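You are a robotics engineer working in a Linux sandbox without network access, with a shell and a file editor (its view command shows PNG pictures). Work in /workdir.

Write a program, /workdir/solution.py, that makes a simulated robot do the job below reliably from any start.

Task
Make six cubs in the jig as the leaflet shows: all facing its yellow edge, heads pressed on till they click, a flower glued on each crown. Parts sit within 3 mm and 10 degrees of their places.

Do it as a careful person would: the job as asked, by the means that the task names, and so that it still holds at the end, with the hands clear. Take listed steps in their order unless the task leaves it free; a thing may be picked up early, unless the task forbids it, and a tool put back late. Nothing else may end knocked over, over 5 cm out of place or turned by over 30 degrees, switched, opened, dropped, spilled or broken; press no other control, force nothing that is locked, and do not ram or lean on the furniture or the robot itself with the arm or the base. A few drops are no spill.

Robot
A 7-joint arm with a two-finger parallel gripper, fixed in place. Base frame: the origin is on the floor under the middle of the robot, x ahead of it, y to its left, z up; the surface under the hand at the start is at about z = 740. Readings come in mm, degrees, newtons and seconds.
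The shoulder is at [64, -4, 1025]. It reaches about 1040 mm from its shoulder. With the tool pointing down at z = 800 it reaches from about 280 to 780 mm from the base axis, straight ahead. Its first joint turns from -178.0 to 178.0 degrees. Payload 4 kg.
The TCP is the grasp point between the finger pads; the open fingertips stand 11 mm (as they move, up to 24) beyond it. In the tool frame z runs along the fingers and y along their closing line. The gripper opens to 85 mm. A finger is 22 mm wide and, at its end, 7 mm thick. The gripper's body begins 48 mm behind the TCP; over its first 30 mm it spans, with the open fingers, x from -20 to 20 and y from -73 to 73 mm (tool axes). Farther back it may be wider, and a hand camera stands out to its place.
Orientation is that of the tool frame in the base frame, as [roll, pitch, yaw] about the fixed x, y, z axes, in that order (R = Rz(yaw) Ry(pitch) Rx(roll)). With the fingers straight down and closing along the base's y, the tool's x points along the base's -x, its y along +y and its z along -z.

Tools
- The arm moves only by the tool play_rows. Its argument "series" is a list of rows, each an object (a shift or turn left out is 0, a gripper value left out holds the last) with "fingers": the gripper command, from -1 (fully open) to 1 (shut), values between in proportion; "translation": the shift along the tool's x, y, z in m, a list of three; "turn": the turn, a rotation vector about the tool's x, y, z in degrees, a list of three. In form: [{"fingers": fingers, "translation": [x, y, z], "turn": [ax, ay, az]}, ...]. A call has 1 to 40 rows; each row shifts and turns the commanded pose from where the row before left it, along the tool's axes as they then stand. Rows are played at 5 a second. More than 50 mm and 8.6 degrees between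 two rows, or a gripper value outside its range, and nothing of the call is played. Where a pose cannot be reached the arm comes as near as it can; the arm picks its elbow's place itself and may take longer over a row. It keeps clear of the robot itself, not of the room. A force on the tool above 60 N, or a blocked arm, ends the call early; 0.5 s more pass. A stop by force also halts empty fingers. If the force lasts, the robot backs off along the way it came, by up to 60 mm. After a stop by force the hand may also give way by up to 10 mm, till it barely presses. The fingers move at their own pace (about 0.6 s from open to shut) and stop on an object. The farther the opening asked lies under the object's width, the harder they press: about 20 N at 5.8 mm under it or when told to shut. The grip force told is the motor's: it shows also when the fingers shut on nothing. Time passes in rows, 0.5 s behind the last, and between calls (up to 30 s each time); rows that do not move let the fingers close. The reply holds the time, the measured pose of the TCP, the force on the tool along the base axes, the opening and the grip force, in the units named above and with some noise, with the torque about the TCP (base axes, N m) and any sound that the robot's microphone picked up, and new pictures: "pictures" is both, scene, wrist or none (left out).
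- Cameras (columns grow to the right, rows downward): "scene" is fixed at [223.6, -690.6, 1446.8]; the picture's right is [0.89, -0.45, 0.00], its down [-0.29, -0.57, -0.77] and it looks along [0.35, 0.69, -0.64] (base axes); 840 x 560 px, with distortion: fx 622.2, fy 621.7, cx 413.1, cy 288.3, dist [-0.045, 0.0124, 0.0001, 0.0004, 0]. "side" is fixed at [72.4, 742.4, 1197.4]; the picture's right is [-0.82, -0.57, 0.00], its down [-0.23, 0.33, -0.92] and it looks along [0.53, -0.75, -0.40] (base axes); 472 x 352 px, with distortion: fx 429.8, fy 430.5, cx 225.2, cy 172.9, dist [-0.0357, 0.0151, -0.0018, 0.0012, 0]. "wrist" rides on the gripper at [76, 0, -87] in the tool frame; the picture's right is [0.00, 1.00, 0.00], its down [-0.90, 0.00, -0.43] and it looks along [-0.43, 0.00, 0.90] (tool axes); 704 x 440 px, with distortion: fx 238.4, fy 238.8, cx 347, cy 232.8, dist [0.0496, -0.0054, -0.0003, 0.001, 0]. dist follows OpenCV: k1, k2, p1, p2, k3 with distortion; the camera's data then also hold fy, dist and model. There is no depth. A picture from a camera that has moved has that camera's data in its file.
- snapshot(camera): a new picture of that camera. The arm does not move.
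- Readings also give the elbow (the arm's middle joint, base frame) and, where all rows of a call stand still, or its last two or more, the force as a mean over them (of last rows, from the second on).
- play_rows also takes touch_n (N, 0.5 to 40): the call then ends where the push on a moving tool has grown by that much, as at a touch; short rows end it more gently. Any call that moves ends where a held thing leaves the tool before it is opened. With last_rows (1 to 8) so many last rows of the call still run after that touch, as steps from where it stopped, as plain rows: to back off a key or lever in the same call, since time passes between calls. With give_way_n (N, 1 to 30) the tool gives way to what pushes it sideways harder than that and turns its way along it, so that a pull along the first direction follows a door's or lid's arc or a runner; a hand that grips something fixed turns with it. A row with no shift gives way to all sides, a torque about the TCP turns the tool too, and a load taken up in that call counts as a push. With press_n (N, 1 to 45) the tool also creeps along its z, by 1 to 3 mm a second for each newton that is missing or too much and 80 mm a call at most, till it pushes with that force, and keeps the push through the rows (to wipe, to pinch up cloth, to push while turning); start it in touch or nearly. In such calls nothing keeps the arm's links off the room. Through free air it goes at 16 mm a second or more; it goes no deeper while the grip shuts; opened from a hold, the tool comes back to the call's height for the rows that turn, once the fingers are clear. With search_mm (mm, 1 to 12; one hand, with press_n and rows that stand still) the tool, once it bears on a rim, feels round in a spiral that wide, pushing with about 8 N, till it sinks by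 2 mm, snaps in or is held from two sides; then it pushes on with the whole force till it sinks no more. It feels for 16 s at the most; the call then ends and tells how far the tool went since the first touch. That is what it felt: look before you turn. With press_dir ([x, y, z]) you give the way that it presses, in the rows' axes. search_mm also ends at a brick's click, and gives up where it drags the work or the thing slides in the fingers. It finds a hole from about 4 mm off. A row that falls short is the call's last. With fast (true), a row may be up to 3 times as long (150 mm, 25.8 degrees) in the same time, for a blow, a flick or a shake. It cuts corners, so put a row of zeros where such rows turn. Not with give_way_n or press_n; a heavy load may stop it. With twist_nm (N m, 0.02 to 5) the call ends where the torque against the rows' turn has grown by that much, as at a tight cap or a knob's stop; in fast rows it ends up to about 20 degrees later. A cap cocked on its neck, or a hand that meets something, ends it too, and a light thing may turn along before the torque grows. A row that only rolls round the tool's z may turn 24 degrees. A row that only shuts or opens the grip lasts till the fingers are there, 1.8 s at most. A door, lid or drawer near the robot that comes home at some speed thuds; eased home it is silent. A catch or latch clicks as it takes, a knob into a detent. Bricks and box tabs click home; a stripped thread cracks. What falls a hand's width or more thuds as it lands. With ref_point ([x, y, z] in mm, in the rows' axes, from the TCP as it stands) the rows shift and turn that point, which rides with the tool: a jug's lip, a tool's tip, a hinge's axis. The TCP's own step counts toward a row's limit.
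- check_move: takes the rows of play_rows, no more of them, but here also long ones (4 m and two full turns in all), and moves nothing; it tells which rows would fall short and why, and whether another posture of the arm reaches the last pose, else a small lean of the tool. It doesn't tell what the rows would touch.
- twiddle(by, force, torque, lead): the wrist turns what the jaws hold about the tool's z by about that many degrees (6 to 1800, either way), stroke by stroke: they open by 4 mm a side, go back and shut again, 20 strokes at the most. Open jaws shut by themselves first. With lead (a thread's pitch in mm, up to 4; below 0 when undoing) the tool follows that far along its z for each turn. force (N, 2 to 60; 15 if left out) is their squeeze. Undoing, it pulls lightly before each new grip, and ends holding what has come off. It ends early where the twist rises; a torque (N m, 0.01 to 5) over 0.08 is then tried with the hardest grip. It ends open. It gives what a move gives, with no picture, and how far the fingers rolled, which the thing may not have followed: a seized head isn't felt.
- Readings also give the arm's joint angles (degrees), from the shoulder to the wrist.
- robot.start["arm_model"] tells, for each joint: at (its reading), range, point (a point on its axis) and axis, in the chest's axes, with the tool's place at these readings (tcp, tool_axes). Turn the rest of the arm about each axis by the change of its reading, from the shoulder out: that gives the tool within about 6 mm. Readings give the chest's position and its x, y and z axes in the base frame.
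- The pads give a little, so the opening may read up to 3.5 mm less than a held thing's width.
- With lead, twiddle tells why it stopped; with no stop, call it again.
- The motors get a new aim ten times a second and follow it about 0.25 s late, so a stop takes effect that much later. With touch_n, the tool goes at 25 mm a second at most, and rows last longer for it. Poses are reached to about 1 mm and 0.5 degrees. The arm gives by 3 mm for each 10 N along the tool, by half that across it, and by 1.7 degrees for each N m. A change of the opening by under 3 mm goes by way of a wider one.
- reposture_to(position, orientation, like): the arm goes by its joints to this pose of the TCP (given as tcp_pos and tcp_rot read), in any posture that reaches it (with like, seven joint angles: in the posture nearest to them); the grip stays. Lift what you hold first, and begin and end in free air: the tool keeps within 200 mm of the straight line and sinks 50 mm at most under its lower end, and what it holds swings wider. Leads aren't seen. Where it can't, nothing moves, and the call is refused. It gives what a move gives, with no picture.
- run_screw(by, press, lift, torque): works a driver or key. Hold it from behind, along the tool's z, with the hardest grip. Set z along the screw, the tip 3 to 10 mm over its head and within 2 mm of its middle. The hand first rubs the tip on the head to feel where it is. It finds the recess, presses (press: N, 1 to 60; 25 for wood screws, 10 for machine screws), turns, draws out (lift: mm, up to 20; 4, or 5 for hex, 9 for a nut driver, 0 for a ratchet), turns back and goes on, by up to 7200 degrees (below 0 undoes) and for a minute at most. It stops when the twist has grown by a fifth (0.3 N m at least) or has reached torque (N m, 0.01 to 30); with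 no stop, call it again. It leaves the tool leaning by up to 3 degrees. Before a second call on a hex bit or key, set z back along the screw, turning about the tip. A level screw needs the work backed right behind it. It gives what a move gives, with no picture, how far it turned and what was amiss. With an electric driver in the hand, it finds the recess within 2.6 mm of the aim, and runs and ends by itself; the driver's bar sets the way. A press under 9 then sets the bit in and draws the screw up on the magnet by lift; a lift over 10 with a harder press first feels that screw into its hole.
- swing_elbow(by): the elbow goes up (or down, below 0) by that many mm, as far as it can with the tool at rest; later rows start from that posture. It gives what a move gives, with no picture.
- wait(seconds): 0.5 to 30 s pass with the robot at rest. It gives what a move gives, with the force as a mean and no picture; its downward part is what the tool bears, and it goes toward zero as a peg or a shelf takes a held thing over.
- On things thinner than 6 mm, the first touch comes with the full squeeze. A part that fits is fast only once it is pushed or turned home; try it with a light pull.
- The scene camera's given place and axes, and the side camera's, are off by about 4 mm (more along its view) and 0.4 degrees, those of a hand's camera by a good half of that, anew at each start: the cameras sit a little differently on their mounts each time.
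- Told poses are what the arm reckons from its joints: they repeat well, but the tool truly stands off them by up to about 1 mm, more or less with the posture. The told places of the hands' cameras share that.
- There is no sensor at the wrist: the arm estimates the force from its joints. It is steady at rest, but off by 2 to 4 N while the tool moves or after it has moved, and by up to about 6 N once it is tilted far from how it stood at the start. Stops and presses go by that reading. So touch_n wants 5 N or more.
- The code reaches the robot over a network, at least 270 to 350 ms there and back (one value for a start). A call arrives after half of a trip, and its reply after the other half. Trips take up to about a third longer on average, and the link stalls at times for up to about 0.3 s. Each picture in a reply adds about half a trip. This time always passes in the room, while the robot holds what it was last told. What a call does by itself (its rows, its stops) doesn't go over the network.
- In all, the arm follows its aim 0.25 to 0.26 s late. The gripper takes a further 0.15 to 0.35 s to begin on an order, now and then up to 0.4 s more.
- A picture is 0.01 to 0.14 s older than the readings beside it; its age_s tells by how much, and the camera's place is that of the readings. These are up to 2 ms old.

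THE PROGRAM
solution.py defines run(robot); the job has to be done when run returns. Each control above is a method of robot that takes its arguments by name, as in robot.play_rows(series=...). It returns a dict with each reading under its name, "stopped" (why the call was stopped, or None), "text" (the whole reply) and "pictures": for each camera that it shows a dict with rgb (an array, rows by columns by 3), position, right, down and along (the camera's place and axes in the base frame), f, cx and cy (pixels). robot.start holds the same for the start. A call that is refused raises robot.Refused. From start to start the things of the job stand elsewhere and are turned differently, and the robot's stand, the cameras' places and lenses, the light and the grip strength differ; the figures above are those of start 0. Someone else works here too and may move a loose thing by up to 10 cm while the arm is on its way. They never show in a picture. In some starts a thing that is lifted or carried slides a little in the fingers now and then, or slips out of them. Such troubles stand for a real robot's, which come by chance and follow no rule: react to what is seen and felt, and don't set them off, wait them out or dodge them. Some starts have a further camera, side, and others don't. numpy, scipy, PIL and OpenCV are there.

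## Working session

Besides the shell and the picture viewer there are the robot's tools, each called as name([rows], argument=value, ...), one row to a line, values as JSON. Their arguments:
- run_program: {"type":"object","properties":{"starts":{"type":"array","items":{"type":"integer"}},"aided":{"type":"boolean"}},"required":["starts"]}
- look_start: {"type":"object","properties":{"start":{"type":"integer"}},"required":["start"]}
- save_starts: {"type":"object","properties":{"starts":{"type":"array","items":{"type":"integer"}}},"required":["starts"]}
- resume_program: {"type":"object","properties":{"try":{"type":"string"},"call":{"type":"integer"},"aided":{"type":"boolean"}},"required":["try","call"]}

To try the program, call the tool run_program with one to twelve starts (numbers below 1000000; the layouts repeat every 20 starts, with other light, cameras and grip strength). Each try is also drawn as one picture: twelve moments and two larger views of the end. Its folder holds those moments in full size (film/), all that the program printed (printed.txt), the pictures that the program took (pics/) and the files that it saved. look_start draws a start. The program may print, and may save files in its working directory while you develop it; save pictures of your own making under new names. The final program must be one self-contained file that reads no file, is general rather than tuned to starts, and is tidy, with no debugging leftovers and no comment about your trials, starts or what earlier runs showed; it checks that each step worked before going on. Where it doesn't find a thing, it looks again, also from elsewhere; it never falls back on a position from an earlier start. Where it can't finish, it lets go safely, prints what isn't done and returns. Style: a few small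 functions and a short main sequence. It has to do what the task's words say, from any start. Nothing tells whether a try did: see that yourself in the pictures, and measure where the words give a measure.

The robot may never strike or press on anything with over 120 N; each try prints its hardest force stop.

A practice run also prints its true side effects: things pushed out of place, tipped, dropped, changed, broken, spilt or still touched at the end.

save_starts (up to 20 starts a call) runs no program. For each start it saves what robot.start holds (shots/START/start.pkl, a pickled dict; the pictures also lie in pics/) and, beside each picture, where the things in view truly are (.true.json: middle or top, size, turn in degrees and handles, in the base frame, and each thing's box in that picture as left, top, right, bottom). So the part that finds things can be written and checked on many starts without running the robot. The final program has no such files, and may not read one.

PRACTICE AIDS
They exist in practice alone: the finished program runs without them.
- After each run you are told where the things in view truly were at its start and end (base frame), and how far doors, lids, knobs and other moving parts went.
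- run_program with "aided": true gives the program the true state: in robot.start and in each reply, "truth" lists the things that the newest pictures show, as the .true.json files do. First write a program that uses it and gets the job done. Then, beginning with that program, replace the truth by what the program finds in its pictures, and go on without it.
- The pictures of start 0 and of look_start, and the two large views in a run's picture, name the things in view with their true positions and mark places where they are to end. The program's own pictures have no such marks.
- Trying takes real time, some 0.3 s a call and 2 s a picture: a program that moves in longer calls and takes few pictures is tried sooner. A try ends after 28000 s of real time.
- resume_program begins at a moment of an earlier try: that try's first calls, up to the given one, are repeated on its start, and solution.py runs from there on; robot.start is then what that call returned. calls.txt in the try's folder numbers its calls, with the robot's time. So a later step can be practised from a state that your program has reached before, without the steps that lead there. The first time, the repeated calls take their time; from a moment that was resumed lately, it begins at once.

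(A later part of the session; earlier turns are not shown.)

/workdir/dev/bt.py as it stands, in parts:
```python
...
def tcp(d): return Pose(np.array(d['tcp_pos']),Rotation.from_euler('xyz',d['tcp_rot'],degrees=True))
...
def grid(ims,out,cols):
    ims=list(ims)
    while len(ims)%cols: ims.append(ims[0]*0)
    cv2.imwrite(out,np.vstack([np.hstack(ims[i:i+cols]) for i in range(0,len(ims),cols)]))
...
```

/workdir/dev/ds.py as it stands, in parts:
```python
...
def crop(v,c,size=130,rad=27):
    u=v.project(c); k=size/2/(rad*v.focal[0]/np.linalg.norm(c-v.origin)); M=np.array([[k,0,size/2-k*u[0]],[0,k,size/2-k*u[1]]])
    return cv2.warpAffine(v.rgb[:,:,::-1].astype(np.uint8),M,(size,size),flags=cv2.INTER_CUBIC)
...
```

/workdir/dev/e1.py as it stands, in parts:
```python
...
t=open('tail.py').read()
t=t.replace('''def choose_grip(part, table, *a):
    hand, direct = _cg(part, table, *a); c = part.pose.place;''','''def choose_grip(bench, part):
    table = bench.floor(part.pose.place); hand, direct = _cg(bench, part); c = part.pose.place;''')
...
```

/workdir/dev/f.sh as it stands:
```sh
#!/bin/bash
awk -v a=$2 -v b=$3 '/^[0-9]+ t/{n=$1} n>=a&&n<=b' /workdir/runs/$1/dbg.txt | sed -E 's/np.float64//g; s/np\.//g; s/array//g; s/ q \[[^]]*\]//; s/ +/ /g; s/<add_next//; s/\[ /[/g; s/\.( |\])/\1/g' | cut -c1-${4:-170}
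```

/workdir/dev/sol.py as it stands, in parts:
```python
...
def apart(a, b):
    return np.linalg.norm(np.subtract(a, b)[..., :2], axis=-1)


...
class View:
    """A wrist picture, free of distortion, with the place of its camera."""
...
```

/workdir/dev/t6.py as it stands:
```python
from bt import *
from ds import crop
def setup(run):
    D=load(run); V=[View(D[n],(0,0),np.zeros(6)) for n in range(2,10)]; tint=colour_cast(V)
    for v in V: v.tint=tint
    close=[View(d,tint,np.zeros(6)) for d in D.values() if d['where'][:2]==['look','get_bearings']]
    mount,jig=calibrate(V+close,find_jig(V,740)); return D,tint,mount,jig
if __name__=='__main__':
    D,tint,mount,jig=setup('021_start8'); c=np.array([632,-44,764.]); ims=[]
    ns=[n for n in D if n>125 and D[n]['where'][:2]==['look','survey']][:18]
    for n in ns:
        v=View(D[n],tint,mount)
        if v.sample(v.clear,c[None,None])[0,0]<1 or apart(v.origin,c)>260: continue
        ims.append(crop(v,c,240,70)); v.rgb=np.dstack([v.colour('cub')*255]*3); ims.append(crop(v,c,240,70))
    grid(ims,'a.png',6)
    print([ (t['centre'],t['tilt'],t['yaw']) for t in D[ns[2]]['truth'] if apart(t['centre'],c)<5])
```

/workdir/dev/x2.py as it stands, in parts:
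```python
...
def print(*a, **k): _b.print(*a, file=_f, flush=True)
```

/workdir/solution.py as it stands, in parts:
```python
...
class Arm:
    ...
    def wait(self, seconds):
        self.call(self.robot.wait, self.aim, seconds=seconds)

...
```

```bash
cd /workdir/dev; ./f.sh 021_start11 86 89; ./f.sh 021_start17 162 166; ./f.sh 021_start17 383 390;  ./f.sh 021_start17 421 428; ./f.sh 021_start18 425 432
```

```text
86 t236 take<add_body n3 [495 24.9 812.4] [180 0 3] F [-0 -0 0] w 8.8 24.6 
 held body [0.1 0.8 32.4] tilt 0 rel yaw -78
87 t240 carry<line_up<add_body n18 [607.2 -46.4 826.5] [180 0 -102] F [-0 -1 1] w 8.8 24.7 
 held body [-0.1 1 31.5] tilt 0 rel yaw -78
 fit see_held body [606.2 -45.1 795.3] yaw -176.3 lean 0.2 share 0.42 | true [606.0, -46.0, 795.0] yaw -180 tilt 0 err [-0.9 0.8 0.3] 4
88 t242 close_in<line_up<add_body n1 [608 -46.8 811.4] [180 0 -106] F [-1 -0 1] w 8.8 24.5 
 held body [-0.4 1 32.4] tilt 0 rel yaw -78
89 t243 feel<add_body n2 [608.1 -48 805.1] [180 0 -106] F [1 -0 0] w 8.8 24.4 STOP 
 held body [-0.6 1.2 32.1] tilt 3 rel yaw -76
 SETBACK the body does not go into its pocket
162 t413 take<add_head n3 [417.9 -13.1 795.2] [180 0 -82] F [1 0 1] w 34.8 27.4 
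 held head [-2.1 -0.4 15.2] tilt 3 rel yaw -90
163 t416 carry<line_up<add_head n11 [606.6 -12.7 836.5] [-180 -0 -90] F [-1 0 1] w 34.4 27.1 
 held head [-1.8 0.6 14.5] tilt 8 rel yaw -90
 fit see_held head [607.7 -9.5 820.6] yaw -175.1 lean 0.3 share 0.34 | true [606.0, -11.0, 822.0] yaw -180 tilt 8 err [0.6 1.4 -1.4] 5
164 t418 close_in<line_up<add_head n1 [605 -15.8 821.7] [180 -0 -95] F [0 2 2] w 34.4 27.0 
 held head [-1.9 0.1 14.7] tilt 8 rel yaw -90
165 t420 feel<add_head n7 [604.8 -13 805.7] [180 -0 -95] F [-2 2 6] w 34.4 26.6 
 held body [-2.2 -1.1 36.7] tilt 1 rel yaw -85
 held head [-2 0.9 14.7] tilt 8 rel yaw -89
166 t421 feel<add_head n2 [605 -13.1 805.3] [180 -0 -95] F [-4 2 10] w 34.4 27.1 
 held body [-2.3 -0.9 36.3] tilt 0 rel yaw -85
 held head [-2.1 0.1 14.3] tilt 8 rel yaw -89
 SETBACK the head did not click
383 t955 close_in<line_up<add_flower n1 [606.5 -73.2 839.1] [180 0 18] F [-1 0 2] w 19.6 27.7 
 held ower [-0.4 -0.4 21.1] tilt 1 rel yaw -54
384 t957 feel<add_flower n2 [605.7 -74 830.5] [180 0 18] F [-1 0 2] w 19.6 27.2 STOP 
 held ower [-0.7 -0.3 21.5] tilt 1 rel yaw -54
 held head [0.3 -0 39.5] tilt 0 rel yaw 163
385 t958 press<add_flower n1 [606.5 -73.8 830.3] [180 -0 18] F [-2 -1 8] w 19.6 27.8 
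 held ower [-0.3 -1 21.3] tilt 1 rel yaw -54
 held head [-0.3 -1.1 39.3] tilt 1 rel yaw 163
386 t959 press<add_flower n1 [606.9 -73.8 830.2] [180 -0 18] F [-2 1 10] w 19.6 28.0 
 held ower [-0.6 -1.1 21.2] tilt 1 rel yaw -54
 held head [-0.7 -1.2 39.2] tilt 1 rel yaw 164
387 t967 wait<add_flower n0 [607 -73.8 830.2] [180 -0 18] F [-0 -0 9] w 19.6 28.1 
 held ower [-0.1 0.1 21.2] tilt 1 rel yaw -54
 held head [-1.1 -0.3 39.2] tilt 0 rel yaw 164
388 t969 look<add_flower n3 [605.9 -74 830.2] [180 0 18] F [1 0 2] w 19.6 28.0 
 held ower [-0.5 -1.3 21.2] tilt 1 rel yaw -54
 held head [-1.8 -0.7 39.2] tilt 0 rel yaw 164
 fit add_flower head [606.5 -74.5 791.4] yaw -179.6 lean 0.0 share 0.45 | true [604.0, -74.0, 791.0] yaw -178 tilt 0 err [1.4 -0.5 0.4] -2
389 t970 look<add_flower n3 [606.2 -73.9 833.6] [180 0 18] F [2 -0 -0] w 19.6 27.8 
 held ower [0.1 -1 20.6] tilt 1 rel yaw -54
 fit add_flower head [606.5 -74.5 792.5] yaw -179.6 lean 0.0 share 0.40 | true [604.0, -74.0, 791.0] yaw -178 tilt 0 err [1.4 -0.5 1.5] -2
390 t972 feel<add_flower n1 [606.4 -73.7 830.3] [180 0 18] F [0 -1 0] w 19.6 27.6 STOP 
 held ower [-0.2 -0.9 21.3] tilt 1 rel yaw -54
 held head [-2.4 -0.6 39.3] tilt 0 rel yaw 164
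 SETBACK the flower did not stick
421 t1048 close_in<line_up<add_flower n1 [604.9 -74.8 839.2] [180 0 18] F [0 -0 2] w 19.6 27.7 
 held ower [0.4 -0.7 21.2] tilt 0 rel yaw -54
422 t1050 feel<add_flower n2 [604.9 -73.2 830.5] [180 0 18] F [-0 1 3] w 19.6 27.8 STOP 
 held ower [0.2 -0.2 21.5] tilt 0 rel yaw -54
 held head [-1 0.5 39.5] tilt 0 rel yaw 164
423 t1051 press<add_flower n1 [606.3 -73.8 830 ] [-180 -0 17] F [-0 -0 8] w 19.6 27.8 
 held ower [0.8 -0.5 21 ] tilt 0 rel yaw -54
 held head [-0.6 0.2 39 ] tilt 1 rel yaw 165
424 t1052 press<add_flower n1 [606.8 -73.8 830 ] [-180 -0 17] F [-2 -0 9] w 19.6 27.4 
 held ower [0.3 -0.6 21 ] tilt 0 rel yaw -54
 held head [-1.1 0.1 39 ] tilt 1 rel yaw 165
425 t1060 wait<add_flower n0 [607.3 -74 830.2] [-180 -0 17] F [-2 -0 10] w 19.6 27.4 
 held ower [-0.1 -1 21.2] tilt 0 rel yaw -54
 held head [-1.5 -0.2 39.2] tilt 0 rel yaw 165
426 t1061 look<add_flower n3 [605.6 -73.8 830.4] [-180 -0 17] F [-0 1 3] w 19.6 27.9 
 held ower [0.5 -0.5 21.4] tilt 0 rel yaw -54
 held head [-0.8 0.2 39.4] tilt 0 rel yaw 165
 fit add_flower head [606.8 -74.8 791.1] yaw -179.7 lean 0.0 share 0.52 | true [605.0, -74.0, 791.0] yaw -178 tilt 0 err [0.7 -0.8 0.1] -2
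427 t1063 look<add_flower n3 [606.4 -73.9 833.7] [-180 -0 17] F [-1 0 2] w 19.6 28.3 
 held ower [0.7 -0.6 20.7] tilt 0 rel yaw -54
 fit add_flower head [606.8 -74.8 791.6] yaw -179.7 lean 0.0 share 0.46 | true [604.0, -74.0, 791.0] yaw -178 tilt 0 err [1.7 -0.8 0.6] -2
428 t1064 feel<add_flower n1 [606.5 -73.9 830.2] [-180 -0 17] F [-0 1 3] w 19.6 27.6 
 held ower [0.6 -0.6 21.2] tilt 0 rel yaw -54
 held head [-2.7 -0.5 39.2] tilt 0 rel yaw 165
 SETBACK the flower did not stick
425 t1124 carry<line_up<add_flower n11 [607.2 -10.5 852.9] [180 -0 -18] F [-0 -1 -2] w 19.5 26.7 
 held ower [-0.1 0.5 19.9] tilt 0 rel yaw 127
 fit see_held flower [607.5 -11.2 832.2] yaw 37.0 lean 0.1 share 0.52 | true [607.0, -11.0, 833.0] yaw 109 tilt 0 err [0.5 -0.2 -0.8] 0
426 t1126 close_in<line_up<add_flower n1 [607.6 -9.6 838.7] [180 -0 -18] F [-2 1 -1] w 19.5 27.1 
 held ower [0.5 0.2 20.7] tilt 0 rel yaw 126
427 t1127 feel<add_flower n2 [606.1 -9.2 829.5] [180 0 -18] F [-1 0 -2] w 19.5 26.7 STOP 
 held ower [-0.2 -0.2 20.5] tilt 0 rel yaw 126
 held head [-0.8 1 38.5] tilt 0 rel yaw -161
428 t1128 press<add_flower n1 [607.1 -8.7 829.4] [180 -0 -19] F [-3 -0 10] w 19.5 26.8 
 held ower [-0.1 0.3 20.4] tilt 0 rel yaw 127
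 held head [-1.1 0.6 39.4] tilt 1 rel yaw -160
429 t1137 wait<add_flower n0 [607.4 -8.5 829.4] [180 -0 -19] F [-2 0 10] w 19.5 27.0 
 held ower [-0.3 0.6 20.4] tilt 0 rel yaw 127
 held head [-1.4 0.9 39.4] tilt 1 rel yaw -160
430 t1138 look<add_flower n3 [606.5 -8.6 829.5] [180 0 -19] F [0 1 -0] w 19.5 27.2 
 held ower [-0.3 0.5 20.5] tilt 0 rel yaw 127
 held head [-1 1.7 38.5] tilt 0 rel yaw -160
 fit add_flower head [607.3 -9.9 790.6] yaw 179.9 lean 0.0 share 0.38 | true [605.0, -10.0, 791.0] yaw -179 tilt 0 err [1.2 0.1 -0.4] -1
431 t1140 look<add_flower n3 [605.9 -8.9 833.9] [180 0 -19] F [-1 2 -3] w 19.5 26.5 
 held ower [0.1 0 20.9] tilt 0 rel yaw 127
 fit add_flower head [607.3 -9.9 791.2] yaw 179.9 lean 0.0 share 0.36 | true [605.0, -10.0, 791.0] yaw -179 tilt 0 err [1.2 0.1 0.2] -1
432 t1142 feel<add_flower n1 [606 -8.6 829.5] [180 -0 -19] F [-2 1 2] w 19.5 26.5 STOP 
 held ower [0.1 0.3 20.5] tilt 0 rel yaw 127
 held head [-0.6 1.6 38.5] tilt 0 rel yaw -160
 SETBACK the flower did not stick
```

```bash
cd /workdir/dev; ./f.sh 021_start17 362 382 | grep -v held; for r in 021_start17 021_start18 021_start16 021_start10 021_start11; do echo $r; grep -E "close_in<dab|feel<dab|see_held bottle|wait<add_flower|did not stick" ../runs/$r/dbg.txt | sed -E 's/ q \[[^]]*\]//; s/ +/ /g; s/<add_flower//; s/<add_next//' | awk '/see_held/{l=$(NF-2);s=$NF} /close_in/{c=$5" "$6} /feel<dab/{t=substr($2,2); printf "%s lean %s sh %s | %s -> %s %s %s F %s %s %s %s", $1,l,s,c,$5,$6,$7,$12,$13,$14,$15} /wait/{print " dt",substr($2,2)-t} /stick/{print "   NOT STUCK"}'; done
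```

```text
362 t908 reposture<take_bottle<dab n0 [679.4 -254.1 1005.2] [180 27 179] F [-1 0 -0] w 60.0 0.1 
363 t910 look<take_bottle<dab n7 [731.2 -255.3 903.1] [180 27 179] F [-2 0 1] w 60.0 0.0 
 fit take_bottle glue [761.7 -255.7 740.2] yaw -1.5 lean 0.0 share 0.35 
364 t913 feel<take_bottle<dab n6 [756.7 -255.8 853.2] [180 27 178] F [-3 1 -0] w 60.0 0.1 
365 t915 grip<take_bottle<dab n1 [756.6 -255.8 853.8] [180 27 178] F [-4 -0 -2] w 36.4 13.3 
366 t917 take_bottle<dab<add_flower n7 [755.8 -255.3 944.9] [180 27 178] F [-1 -0 -3] w 36.4 13.8 
367 t920 look<dab<add_flower n10 [600.5 -75.2 934.6] [-180 27 -172] F [-3 -1 -0] w 36.4 12.9 
368 t922 close_in<dab<add_flower n1 [601 -76.2 902.7] [-180 27 -172] F [-4 -1 -2] w 36.4 13.7 
369 t924 feel<dab<add_flower n6 [602.4 -76.1 894.2] [-180 27 -172] F [-2 0 1] w 36.4 13.6 STOP 
370 t927 look<return_bottle<dab n11 [758.2 -254.5 943.2] [-178 26 180] F [-2 1 -2] w 36.4 13.6 
371 t928 return_bottle<dab<add_flower n1 [756.5 -254.8 901.8] [-178 27 180] F [-2 0 2] w 36.4 13.3 
372 t931 feel<return_bottle<dab n5 [756.7 -254.7 853.6] [-178 27 180] F [-1 0 2] w 36.4 13.2 STOP 
373 t932 grip<return_bottle<dab n1 [756.7 -254.6 853.5] [-178 27 180] F [-2 -1 1] w 60.4 0.1 
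374 t934 return_bottle<dab<add_flower n4 [678.9 -248.9 1005.4] [-178 27 180] F [-2 -1 -2] w 60.4 0.1 
375 t942 reposture<add_flower n0 [420.7 -12.8 989.4] [-180 0 -2] F [0 0 2] w 60.4 0.1 
376 t944 look<take<add_flower n6 [420.6 -12.7 821.1] [180 0 -1] F [-1 -0 -0] w 30.4 0.0 
 fit take flower [420.7 -12.6 744 ] yaw 17.3 lean 0.0 share 0.71 | true [420.0, -12.0, 744.0] yaw -55 tilt 0 err [0.7 -0.6 0 ] 0
377 t945 close_in<take<add_flower n1 [420.4 -12.3 795.5] [180 0 -1] F [1 1 0] w 30.4 0.2 
378 t947 feel<take<add_flower n4 [421.2 -12.7 764.1] [-180 0 -1] F [1 -0 3] w 30.4 0.1 STOP 
379 t948 take<add_flower n1 [421.1 -12.8 765.1] [180 0 -1] F [-0 1 1] w 30.4 0.2 
380 t950 grip<take<add_flower n1 [421 -12.5 765 ] [180 0 -1] F [0 -0 2] w 19.6 27.8 
381 t951 take<add_flower n3 [420.5 -13.3 790.3] [180 0 -1] F [-1 0 0] w 19.6 27.8 
382 t954 carry<line_up<add_flower n11 [607 -74.3 854.1] [180 0 18] F [-0 -0 2] w 19.6 27.6 
021_start17
237 lean 1.4 sh 0.47 | [539.4 -77.7 -> [539.6 -76.8 894.3] F [-2. -0. 0.] w dt 43
283 lean 0.6 sh 0.49 | [538.2 -13.4 -> [540.1 -12.6 894. F F [-2. 0. -0.] dt 43
326 lean 2.0 sh 0.47 | [538.2 48.8 -> [539. 48.3 894.3] F F [-2. 2. 0.] dt 42
369 lean 1.8 sh 0.44 | [601. -76.2 -> [602.4 -76.1 894.2] F [-2. 0. 1.] w dt 43
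   NOT STUCK
407 lean 1.8 sh 0.45 | [601.1 -75.8 -> [602. -75.8 893.8] F [-2. 0. -0.] w dt 44
   NOT STUCK
445 lean 1.3 sh 0.42 | [600.2 -76. -> [601.4 -75.5 894.5] F F [-4. -0. 1.] dt 43
489 lean 0.6 sh 0.42 | [601.6 -12.2 -> [602.8 -12.3 894.1] F F [-2. -0. -1.] dt 44
532 lean 1.9 sh 0.40 | [602.7 50.4 -> [603.4 50.4 894.1] F F [-2. 2. -0.] dt 42
021_start18
249 lean 1.8 sh 0.33 | [537.5 -76.7 -> [538.6 -75.9 894.1] F F [-3. -1. -1.] dt 46
281 lean 3.4 sh 0.33 | [534.8 -14.2 -> [535.2 -14.1 894.6] F F [-3. 1. 1.] dt 45
325 lean 5.1 sh 0.41 | [532.6 49.7 -> [533.4 49.5 894.4] F F [-1. 0. 4.] dt 43
368 lean 1.7 sh 0.32 | [598.7 -76.1 -> [599.4 -75. 894.8] F F [-2. 1. -0.] dt 45
412 lean 1.9 sh 0.30 | [598.6 -12.6 -> [600. -11.6 894.4] F [-3. 2. 0.] w dt 44
   NOT STUCK
449 lean 8.5 sh 0.30 | [592.5 -14.4 -> [592.8 -13.4 894.3] F F [-2. 3. 2.] dt 45
493 lean 2.5 sh 0.30 | [597.3 48.1 -> [598.5 49.1 894.4] F F [-1. 2. 0.] dt 47
021_start16
260 lean 1.5 sh 0.41 | [537.8 23.9 -> [539.4 23.8 895.1] F [-2. 0. 1.] w dt 44
293 lean 3.1 sh 0.39 | [534.6 86.2 -> [534.4 86.1 894.2] F F [ 1. -2. dt 49
336 lean 5.6 sh 0.39 | [534.5 148. -> [534.5 148.8 894.8] F [-1. 1. 3.] w dt 45
368 lean 6.6 sh 0.35 | [595. 20.9 -> [595.4 22.4 894.6] F F [ 0. -1. dt 43
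400 lean 7.1 sh 0.32 | [594.6 85.4 -> [595.2 85.8 894.6] F F [-1. -1. 0.] dt 44
443 lean 8.1 sh 0.30 | [607.5 154.8 -> [608.1 154. 894.9] F F [-0. -3. 1.] dt 44
021_start10
295 lean 1.7 sh 0.37 | [536.6 75. -> [536.9 74.8 894.3] F [1. 0. 5.] w dt 46
328 lean 2.1 sh 0.41 | [539.1 138.5 -> [539.9 138.3 894.2] F [1. 1. 2.] w dt 47
371 lean 2.0 sh 0.43 | [537.5 201.5 -> [537.9 201.5 893.6] F F [0. 2. 4.] dt 46
415 lean 1.4 sh 0.42 | [600.6 73.8 -> [600.6 75.5 893.9] F [ 1. -0. 2.] dt 46
459 lean 4.4 sh 0.43 | [595.3 137.5 -> [595.8 138.2 894. F F [ 1. -0. dt 47
492 lean 1.4 sh 0.40 | [601.1 201.4 -> [601.8 201.1 893.8] F F [0. 0. 4.] dt 62
021_start11
255 lean 0.9 sh 0.38 | [ 537.2 -> [ 538.4 -173.3 F F [ 2. -0. dt 45
299 lean 8.3 sh 0.39 | [ 527.9 -> [ 529.7 -112.3 F F [1. 0. 0.] dt 45
342 lean 2.5 sh 0.36 | [533.7 -45.8 -> [535.2 -45.9 894.6] F [ 0. -1. 1.] dt 46
386 lean 8.7 sh 0.36 | [ 590.8 -> [ 593. -171.8 F F [1. 0. 0.] dt 44
430 lean 7.6 sh 0.36 | [ 591.7 -> [ 592.4 -110.8 F F [ 2. -1. dt 44
495 lean 8.5 sh 0.37 | [591.2 -49.3 -> [591.7 -49.9 894.5] F F [ 1. -0. dt 44
```

```bash
cd /workdir/dev; cat > t7.py <<'EOF'
from t6 import *
ims=[]
for run,ns in (('021_start17',[237,283,326,369,407,445,489,532]),('021_start18',[249,281,325,368,412,449,493])):
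    D,tint,mount,jig=setup(run)
    for n in ns:
        k=min(m for m in D if m>n and D[m]['where'][:2]==['carry','line_up'])
        d=D[k]; v=View(d,tint,mount); T=tcp(d)
        h=min([t for t in d['truth'] if 'head' in t['name']] or [dict(centre=T.place-[1,0,0])],key=lambda t:apart(t['centre'],T.place))
        c=np.r_[T.place[:2],805.]
        im=crop(v,c,260,17); cv2.putText(im,f'{run[-2:]} {n}',(2,14),0,.5,(0,0,255)); ims.append(im)
grid(ims,'a.png',5)
EOF
python t7.py; grep -n -i "glue\|dab" /workdir/runs/021_start17/printed.txt | head; ls /workdir/runs/021_start17 | head -30
```

```text
calls.txt
dbg.txt
film
film.png
fit_0.jpg
fit_1.jpg
fit_2.jpg
grips.jpg
pics
pics.pkl
printed.txt
solution.py
```

View /workdir/dev/a.png

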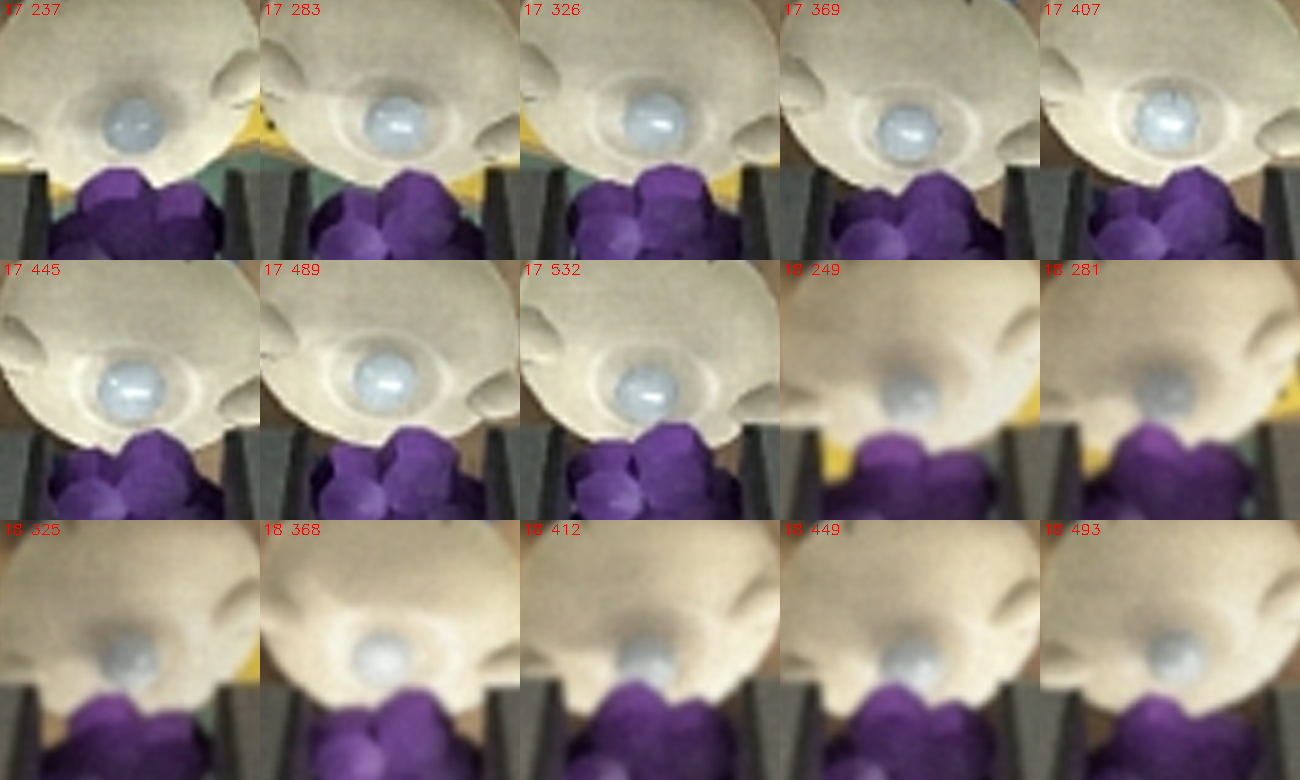

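```bash
cd /workdir/dev; cat > c5.py <<'EOF'
import re,sys,glob,numpy as np
np.set_printoptions(suppress=True,precision=1,linewidth=200)
def v(s): return np.array([float(x) for x in s.split()])
for f in sum([sorted(glob.glob(f'/workdir/runs/{p}/dbg.txt')) for p in sys.argv[1:]],[]):
    C=[]
    for l in open(f):
        m=re.match(r'(\d+) t(\d+) (\S+) n\d+ \[(.*?)\] \[(.*?)\] F \[(.*?)\]',l)
        if m: C.append(dict(n=int(m[1]),t=int(m[2]),w=m[3],p=v(m[4]),r=v(m[5]),F=v(m[6]),x=[],stop='STOP' in l))
        elif C: C[-1]['x'].append(l)
    for i,c in enumerate(C):
        if c['w'].startswith('wait<add_flower') and i+3<len(C):
            j=i-1
            while C[j]['w'].startswith('press'): j-=1
            H={m[1]:v(m[2]) for l in c['x'] if (m:=re.search(r'held (\w+) \[(.*?)\]',l))}
            yaw=np.radians(c['r'][2]); R=np.array([[np.cos(yaw),np.sin(yaw),0],[np.sin(yaw),-np.cos(yaw),0],[0,0,-1]])
            d=R@(H['ower']-H['head'])-[1.1,0,0] if len(H)>=2 and 'head' in H and 'ower' in H else None
            z=[float(m[1].split()[2]) for k in (i+1,i+2) for l in C[k]['x'] if (m:=re.search(r'head \[(.*?)\] yaw',l))]
            bad=any('did not stick' in l for l in C[i+3]['x'])
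            print(f.split('/')[-2][-10:],c['n'],'np',i-j-1,'F0',C[j]['F'][2],'F',c['F'],'slide',(c['p']-C[j]['p']),'rel',(C[i+1]['p']-c['p']),'off',d,'dz',round(z[1]-z[0],1),'BAD' if bad else '')
EOF
python c5.py 021_start17 021_start18 021_start16 018_start17 018_start7 | sed -E 's/ +/ /g; s/\[ /[/g'
```

```text
21_start17 255 np 2 F0 4.0 F [-1. -1. 10.] slide [0.8 1.3 -0.5] rel [-1.4 0.1 0.4] off [0.8 -1.1 18. ] dz 3.6 
21_start17 300 np 1 F0 1.0 F [-3. 0. 8.] slide [1.8 1. -0.1] rel [0. -0.1 0.4] off None dz 4.1 
21_start17 343 np 1 F0 2.0 F [-3. 1. 9.] slide [1. -0.2 -0.3] rel [-1.1 -0.3 0.3] off None dz 3.6 
21_start17 387 np 2 F0 2.0 F [-0. -0. 9.] slide [1.3 0.2 -0.3] rel [-1.1 -0.2 0. ] off [-0. -0.1 18. ] dz 1.1 BAD
21_start17 425 np 2 F0 3.0 F [-2. -0. 10.] slide [2.4 -0.8 -0.3] rel [-1.7 0.2 0.2] off [0. 1.2 18. ] dz 0.5 BAD
21_start17 463 np 2 F0 4.0 F [0. 1. 10.] slide [1.2 -0.4 -0.5] rel [-0.8 0.3 0.5] off [0.9 0. 18. ] dz 5.0 
21_start17 506 np 1 F0 1.0 F [-2. -0. 10.] slide [0.3 0.9 -0.3] rel [-0.6 0.2 0.5] off [-0. -1.1 18. ] dz 4.0 
21_start17 549 np 1 F0 2.0 F [-3. 1. 8.] slide [1.7 -0.4 -0.3] rel [-1.1 -0.8 0.1] off [0. -0.9 18. ] dz 3.1 
21_start18 266 np 1 F0 -1.0 F [-3. 1. 10.] slide [1.2 -0.2 -0.6] rel [-1.4 0.2 1.6] off None dz 4.4 
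21_start18 299 np 2 F0 0.0 F [-2. 0. 10.] slide [1.5 1. -0.4] rel [-0.9 -0.4 0.3] off None dz 4.4 
21_start18 342 np 1 F0 0.0 F [-1. 0. 8.] slide [0. 0.1 -0.3] rel [-1.1 0.1 0.9] off [1.1 0. 18. ] dz 4.4 
21_start18 386 np 2 F0 2.0 F [-1. 1. 10.] slide [0.4 -0.2 -0.4] rel [-1.4 0. 0.9] off [0.9 1. 19. ] dz 4.6 
21_start18 429 np 1 F0 -2.0 F [-2. 0. 10.] slide [1.3 0.7 -0.1] rel [-0.9 -0.1 0.1] off [0. -0.1 19. ] dz 0.6 BAD
21_start18 467 np 2 F0 2.0 F [-2. 2. 10.] slide [0.5 -0.5 -0.5] rel [-1.3 -0.2 0.3] off [-0.1 -0.1 18. ] dz 4.2 
21_start18 511 np 2 F0 0.0 F [-2. 2. 12.] slide [0.2 -0.1 -0.4] rel [-1. -0.4 1. ] off [2.1 -1. 19. ] dz 6.1 
21_start16 278 np 2 F0 2.0 F [0. -2. 7.] slide [0.5 0.9 -0.4] rel [-2. -0.7 0.7] off [1.1 -0.1 18. ] dz 3.5 
21_start16 310 np 1 F0 1.0 F [0. -1. 10.] slide [1.8 0.2 -0.2] rel [-1.5 -0.2 1. ] off [0.9 -1. 18. ] dz 3.9 
21_start16 353 np 1 F0 2.0 F [-1. -0. 10.] slide [0.4 -1. -0.1] rel [-1. -0.8 0.5] off [1.1 1.1 18. ] dz 3.4 
21_start16 385 np 1 F0 4.0 F [-2. 0. 9.] slide [1.2 1. -0.3] rel [-0.2 -0.2 0.2] off [0. -1.1 18. ] dz 4.8 
21_start16 417 np 1 F0 2.0 F [-1. -2. 9.] slide [1.1 0.5 0.1] rel [-0.7 0.3 0.1] off None dz 3.7 
21_start16 461 np 2 F0 2.0 F [-1. -2. 10.] slide [-0.9 1.5 -0.3] rel [-1.5 0.2 0.4] off None dz 4.1 
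18_start17 242 np 1 F0 1.0 F [1. -1. 9.] slide [0.2 -0.1 -0.4] rel [-1.3 -0.1 0.5] off [2. 0.1 18. ] dz 4.6 
18_start17 285 np 1 F0 2.0 F [-2. 1. 9.] slide [0.4 0.3 -0.2] rel [-1. -0.1 0.3] off None dz 4.7 
18_start17 328 np 1 F0 3.0 F [-0. 2. 9.] slide [0.9 0.2 -0.3] rel [0.4 -0.3 0.3] off None dz 4.0 
18_start17 371 np 1 F0 1.0 F [-1. 1. 9.] slide [0.4 -0.4 -0.2] rel [-1.6 0.6 0.2] off [0.9 -0.2 18. ] dz 3.7 
18_start17 414 np 1 F0 2.0 F [-1. -0. 9.] slide [1. 0. -0.1] rel [-1.6 -0.7 0.1] off [1.1 -0.2 18. ] dz 4.7 
18_start17 468 np 1 F0 2.0 F [-0. 2. 8.] slide [0.4 -0.5 -0.3] rel [-2.1 0.4 0.1] off [1. -0. 18.] dz 5.1 
018_start7 243 np 1 F0 1.0 F [2. -1. 8.] slide [0.1 -0.3 -0.4] rel [-1.2 -0.4 0.2] off [0. 0. 18.] dz 4.4 
018_start7 275 np 1 F0 1.0 F [0. -1. 8.] slide [0.5 0.2 -0.3] rel [-1.2 -0.3 0.9] off [0.9 1.2 18. ] dz 3.8 
018_start7 313 np 1 F0 1.0 F [1. -0. 10.] slide [0.6 -0.5 -0.2] rel [-1.3 0.1 0.8] off [0. 0.1 18. ] dz 3.7 
018_start7 350 np 2 F0 0.0 F [1. -1. 10.] slide [1.1 0. -0.6] rel [-0.9 0. 0.4] off None dz 5.9 
018_start7 393 np 1 F0 1.0 F [1. -1. 9.] slide [0.8 0.2 -0.5] rel [-1.8 -0.4 1.1] off [1.9 1. 18. ] dz 3.7 
018_start7 436 np 1 F0 0.0 F [2. -2. 9.] slide [0. 0.3 -0.4] rel [-1.4 -0.4 0.2] off None dz 4.0 
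```

```bash
cd /workdir/dev; sed -n '383,390p' ../runs/021_start17/calls.txt; cat > x3.py <<'EOF'
import numpy as np
HOLD=7.5
def run(robot):
    def show(l,r):
        p=np.array(r['tcp_pos'])
        T=[(t['name'][-4:],t['centre'],t['tilt']) for t in r.get('truth',[]) if np.hypot(*(np.array(t['centre'])-p)[:2])<8]
        print(l,r['tcp_pos'],r['wrist_force'],T,r.get('heard') or '')
    show('w',robot.wait(seconds=HOLD))
    for i in range(3):
        show(i,robot.play_rows(series=[{'translation':[0,0,-0.001]}]*5,pictures='wrist'))
EOF
cp x3.py ../solution.py
```

```text
383 955.4 s play_rows
384 956.9 s play_rows
385 957.9 s play_rows
386 958.9 s play_rows
387 967.4 s wait
388 968.8 s play_rows
389 970.4 s play_rows
390 972.0 s play_rows
```

resume_program(try="021_start17", call=386, aided=true)

```text
start 17: the program ran to its end; ended at 973 s after 4 calls; force stops 0; side effects: cub flower is still touched; picture: runs/022_start17/film.png
truly, at the start (base frame, mm): large cub body middle [648.0, 274.0, 759.0], turned -98.0 degrees; large flower middle [811.0, 261.0, 744.0], turned -34.0 degrees; large cub body middle [400.0, 316.0, 755.0], turned 70.0 degrees; large flower middle [654.0, -11.0, 744.0], turned 43.0 degrees; large cub body middle [584.0, 120.0, 755.0], turned -20.0 degrees; large flower middle [768.0, -174.0, 744.0], turned -155.0 degrees; large cub body middle [792.0, 72.0, 755.0], turned -179.0 degrees; large flower middle [672.0, 111.0, 744.0], turned 128.0 degrees; large cub body middle [580.0, 409.0, 755.0], turned -156.0 degrees; large flower middle [766.0, 134.0, 744.0], turned -140.0 degrees; large cub body middle [581.0, 190.0, 759.0], turned 111.0 degrees; large flower middle [744.0, -333.0, 744.0], turned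 -136.0 degrees; large cub head middle [363.0, -89.0, 754.0], turned 168.0 degrees; large cub head middle [638.0, -409.0, 754.0], turned -111.0 degrees; large cub head middle [456.0, -433.0, 754.0], turned -92.0 degrees; large cub head middle [671.0, -223.0, 758.0], turned -126.0 degrees
truly, at the end (base frame, mm): large cub body middle [544.0, -10.0, 769.0], turned -90.0 degrees; large flower middle [811.0, 261.0, 744.0], turned -34.0 degrees; large cub body middle [543.0, 54.0, 769.0], turned -90.0 degrees; large flower middle [606.0, -73.0, 819.0], turned 54.0 degrees; large cub body middle [606.0, 55.0, 769.0], turned -90.0 degrees; large flower middle [544.0, -10.0, 809.0], turned -19.0 degrees; large cub body middle [606.0, -74.0, 769.0], turned -90.0 degrees; large flower middle [672.0, 111.0, 744.0], turned 128.0 degrees; large cub body middle [542.0, -73.0, 769.0], turned -90.0 degrees; large flower middle [544.0, 53.0, 809.0], turned -163.0 degrees; large cub body middle [606.0, -10.0, 769.0], turned -90.0 degrees; large flower middle [544.0, -75.0, 809.0], turned -91.0 degrees; large cub head middle [605.0, -74.0, 791.0], turned -88.0 degrees; large cub head middle [605.0, -10.0, 791.0], turned -90.0 degrees; large cub head middle [542.0, -73.0, 791.0], turned -91.0 degrees; large cub head middle [605.0, 55.0, 791.0], turned -91.0 degrees
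w [607.1, -74.0, 830.2] [-0.2, -0.2, 9.2] [('ower', [607.0, -74.0, 809.0], 1), ('body', [606.0, -74.0, 769.0], 0), ('head', [606.0, -74.0, 791.0], 0)] 
0 [606.6, -73.9, 830.5] [1.3, -0.1, 1.6] [('ower', [606.0, -73.0, 809.0], 1), ('body', [606.0, -74.0, 769.0], 0), ('head', [605.0, -74.0, 791.0], 1)] 
1 [606.5, -73.5, 835.2] [-0.3, -0.1, -0.2] [('ower', [606.0, -73.0, 814.0], 1), ('body', [606.0, -74.0, 769.0], 0), ('head', [605.0, -74.0, 791.0], 0)] 
2 [606.1, -73.4, 839.9] [-1.1, 0.0, 0.8] [('ower', [606.0, -73.0, 819.0], 1), ('body', [606.0, -74.0, 769.0], 0), ('head', [605.0, -74.0, 791.0], 0)]
```

```bash
cd /workdir/dev; sed -i 's/^HOLD=.*/HOLD=20/' x3.py; cp x3.py ../solution.py
```

```text
(no output)
```

resume_program(try="021_start17", call=386, aided=true)

```text
start 17: the program ran to its end; ended at 986 s after 4 calls; force stops 0; side effects: cub flower is still touched; picture: runs/023_start17/film.png
truly, at the start (base frame, mm): large cub body middle [648.0, 274.0, 759.0], turned -98.0 degrees; large flower middle [811.0, 261.0, 744.0], turned -34.0 degrees; large cub body middle [400.0, 316.0, 755.0], turned 70.0 degrees; large flower middle [654.0, -11.0, 744.0], turned 43.0 degrees; large cub body middle [584.0, 120.0, 755.0], turned -20.0 degrees; large flower middle [768.0, -174.0, 744.0], turned -155.0 degrees; large cub body middle [792.0, 72.0, 755.0], turned -179.0 degrees; large flower middle [672.0, 111.0, 744.0], turned 128.0 degrees; large cub body middle [580.0, 409.0, 755.0], turned -156.0 degrees; large flower middle [766.0, 134.0, 744.0], turned -140.0 degrees; large cub body middle [581.0, 190.0, 759.0], turned 111.0 degrees; large flower middle [744.0, -333.0, 744.0], turned -136.0 degrees; large cub head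 middle [363.0, -89.0, 754.0], turned 168.0 degrees; large cub head middle [638.0, -409.0, 754.0], turned -111.0 degrees; large cub head middle [456.0, -433.0, 754.0], turned -92.0 degrees; large cub head middle [671.0, -223.0, 758.0], turned -126.0 degrees
truly, at the end (base frame, mm): large cub body middle [544.0, -10.0, 769.0], turned -90.0 degrees; large flower middle [811.0, 261.0, 744.0], turned -34.0 degrees; large cub body middle [543.0, 54.0, 769.0], turned -90.0 degrees; large flower middle [606.0, -73.0, 819.0], turned 54.0 degrees; large cub body middle [606.0, 55.0, 769.0], turned -90.0 degrees; large flower middle [544.0, -10.0, 809.0], turned -19.0 degrees; large cub body middle [605.0, -74.0, 779.0], turned -90.0 degrees; large flower middle [672.0, 111.0, 744.0], turned 128.0 degrees; large cub body middle [542.0, -73.0, 769.0], turned -90.0 degrees; large flower middle [544.0, 53.0, 809.0], turned -163.0 degrees; large cub body middle [606.0, -10.0, 769.0], turned -90.0 degrees; large flower middle [544.0, -75.0, 809.0], turned -91.0 degrees; large cub head middle [604.0, -73.0, 801.0], turned -88.0 degrees; large cub head middle [605.0, -10.0, 791.0], turned -90.0 degrees; large cub head middle [542.0, -73.0, 791.0], turned -91.0 degrees; large cub head middle [605.0, 55.0, 791.0], turned -91.0 degrees
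w [607.1, -74.0, 830.2] [-0.3, 0.3, 8.4] [('ower', [607.0, -74.0, 809.0], 1), ('body', [606.0, -74.0, 769.0], 0), ('head', [606.0, -74.0, 791.0], 0)] 
0 [606.1, -74.1, 830.4] [1.1, -0.4, 2.1] [('ower', [606.0, -74.0, 809.0], 1), ('body', [605.0, -74.0, 769.0], 0), ('head', [604.0, -74.0, 791.0], 1)] 
1 [606.1, -73.6, 834.8] [0.3, -0.8, 2.3] [('ower', [606.0, -73.0, 813.0], 1), ('body', [605.0, -73.0, 773.0], 1), ('head', [604.0, -73.0, 795.0], 1)] 
2 [606.1, -73.6, 840.1] [-1.4, -1.0, 0.8] [('ower', [606.0, -73.0, 819.0], 1), ('body', [605.0, -74.0, 779.0], 1), ('head', [604.0, -73.0, 801.0], 1)]
```

```bash
cd /workdir/dev; sed -i 's/^HOLD=.*/HOLD=6.5/' x3.py; sed -i "s/    show('w',robot.wait/    show('p',robot.play_rows(series=[{'translation':[0,0,0.0015]}]))\n    show('w',robot.wait/; s/range(3)/range(2)/; s/\*5,/*7,/" x3.py; cp x3.py ../solution.py
```

```text
(no output)
```

resume_program(try="021_start17", call=386, aided=true)

```text
start 17: the program ran to its end; ended at 972 s after 4 calls; force stops 0; side effects: cub flower is still touched; picture: runs/024_start17/film.png
truly, at the start (base frame, mm): large cub body middle [648.0, 274.0, 759.0], turned -98.0 degrees; large flower middle [811.0, 261.0, 744.0], turned -34.0 degrees; large cub body middle [400.0, 316.0, 755.0], turned 70.0 degrees; large flower middle [654.0, -11.0, 744.0], turned 43.0 degrees; large cub body middle [584.0, 120.0, 755.0], turned -20.0 degrees; large flower middle [768.0, -174.0, 744.0], turned -155.0 degrees; large cub body middle [792.0, 72.0, 755.0], turned -179.0 degrees; large flower middle [672.0, 111.0, 744.0], turned 128.0 degrees; large cub body middle [580.0, 409.0, 755.0], turned -156.0 degrees; large flower middle [766.0, 134.0, 744.0], turned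 -140.0 degrees; large cub body middle [581.0, 190.0, 759.0], turned 111.0 degrees; large flower middle [744.0, -333.0, 744.0], turned -136.0 degrees; large cub head middle [363.0, -89.0, 754.0], turned 168.0 degrees; large cub head middle [638.0, -409.0, 754.0], turned -111.0 degrees; large cub head middle [456.0, -433.0, 754.0], turned -92.0 degrees; large cub head middle [671.0, -223.0, 758.0], turned -126.0 degrees
truly, at the end (base frame, mm): large cub body middle [544.0, -10.0, 769.0], turned -90.0 degrees; large flower middle [811.0, 261.0, 744.0], turned -34.0 degrees; large cub body middle [543.0, 54.0, 769.0], turned -90.0 degrees; large flower middle [606.0, -73.0, 816.0], turned 54.0 degrees; large cub body middle [606.0, 55.0, 769.0], turned -90.0 degrees; large flower middle [544.0, -10.0, 809.0], turned -19.0 degrees; large cub body middle [605.0, -74.0, 769.0], turned -90.0 degrees; large flower middle [672.0, 111.0, 744.0], turned 128.0 degrees; large cub body middle [542.0, -73.0, 769.0], turned -90.0 degrees; large flower middle [544.0, 53.0, 809.0], turned -163.0 degrees; large cub body middle [606.0, -10.0, 769.0], turned -90.0 degrees; large flower middle [544.0, -75.0, 809.0], turned -91.0 degrees; large cub head middle [605.0, -74.0, 791.0], turned -88.0 degrees; large cub head middle [605.0, -10.0, 791.0], turned -90.0 degrees; large cub head middle [542.0, -73.0, 791.0], turned -91.0 degrees; large cub head middle [605.0, 55.0, 791.0], turned -91.0 degrees
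p [606.8, -74.1, 830.2] [-2.2, 0.8, 11.8] [('ower', [607.0, -74.0, 809.0], 1), ('body', [606.0, -74.0, 769.0], 1), ('head', [606.0, -74.0, 791.0], 1)] 
w [607.1, -73.8, 830.1] [-2.1, -0.2, 12.3] [('ower', [607.0, -73.0, 809.0], 1), ('body', [606.0, -73.0, 769.0], 1), ('head', [606.0, -73.0, 791.0], 1)] 
0 [606.1, -73.9, 830.2] [-0.7, 0.3, 3.0] [('ower', [606.0, -74.0, 809.0], 1), ('body', [606.0, -74.0, 769.0], 0), ('head', [605.0, -74.0, 791.0], 0)] 
1 [606.0, -73.6, 837.7] [-0.3, -0.8, 1.0] [('ower', [606.0, -73.0, 816.0], 1), ('body', [605.0, -74.0, 769.0], 0), ('head', [605.0, -74.0, 791.0], 0)]
```

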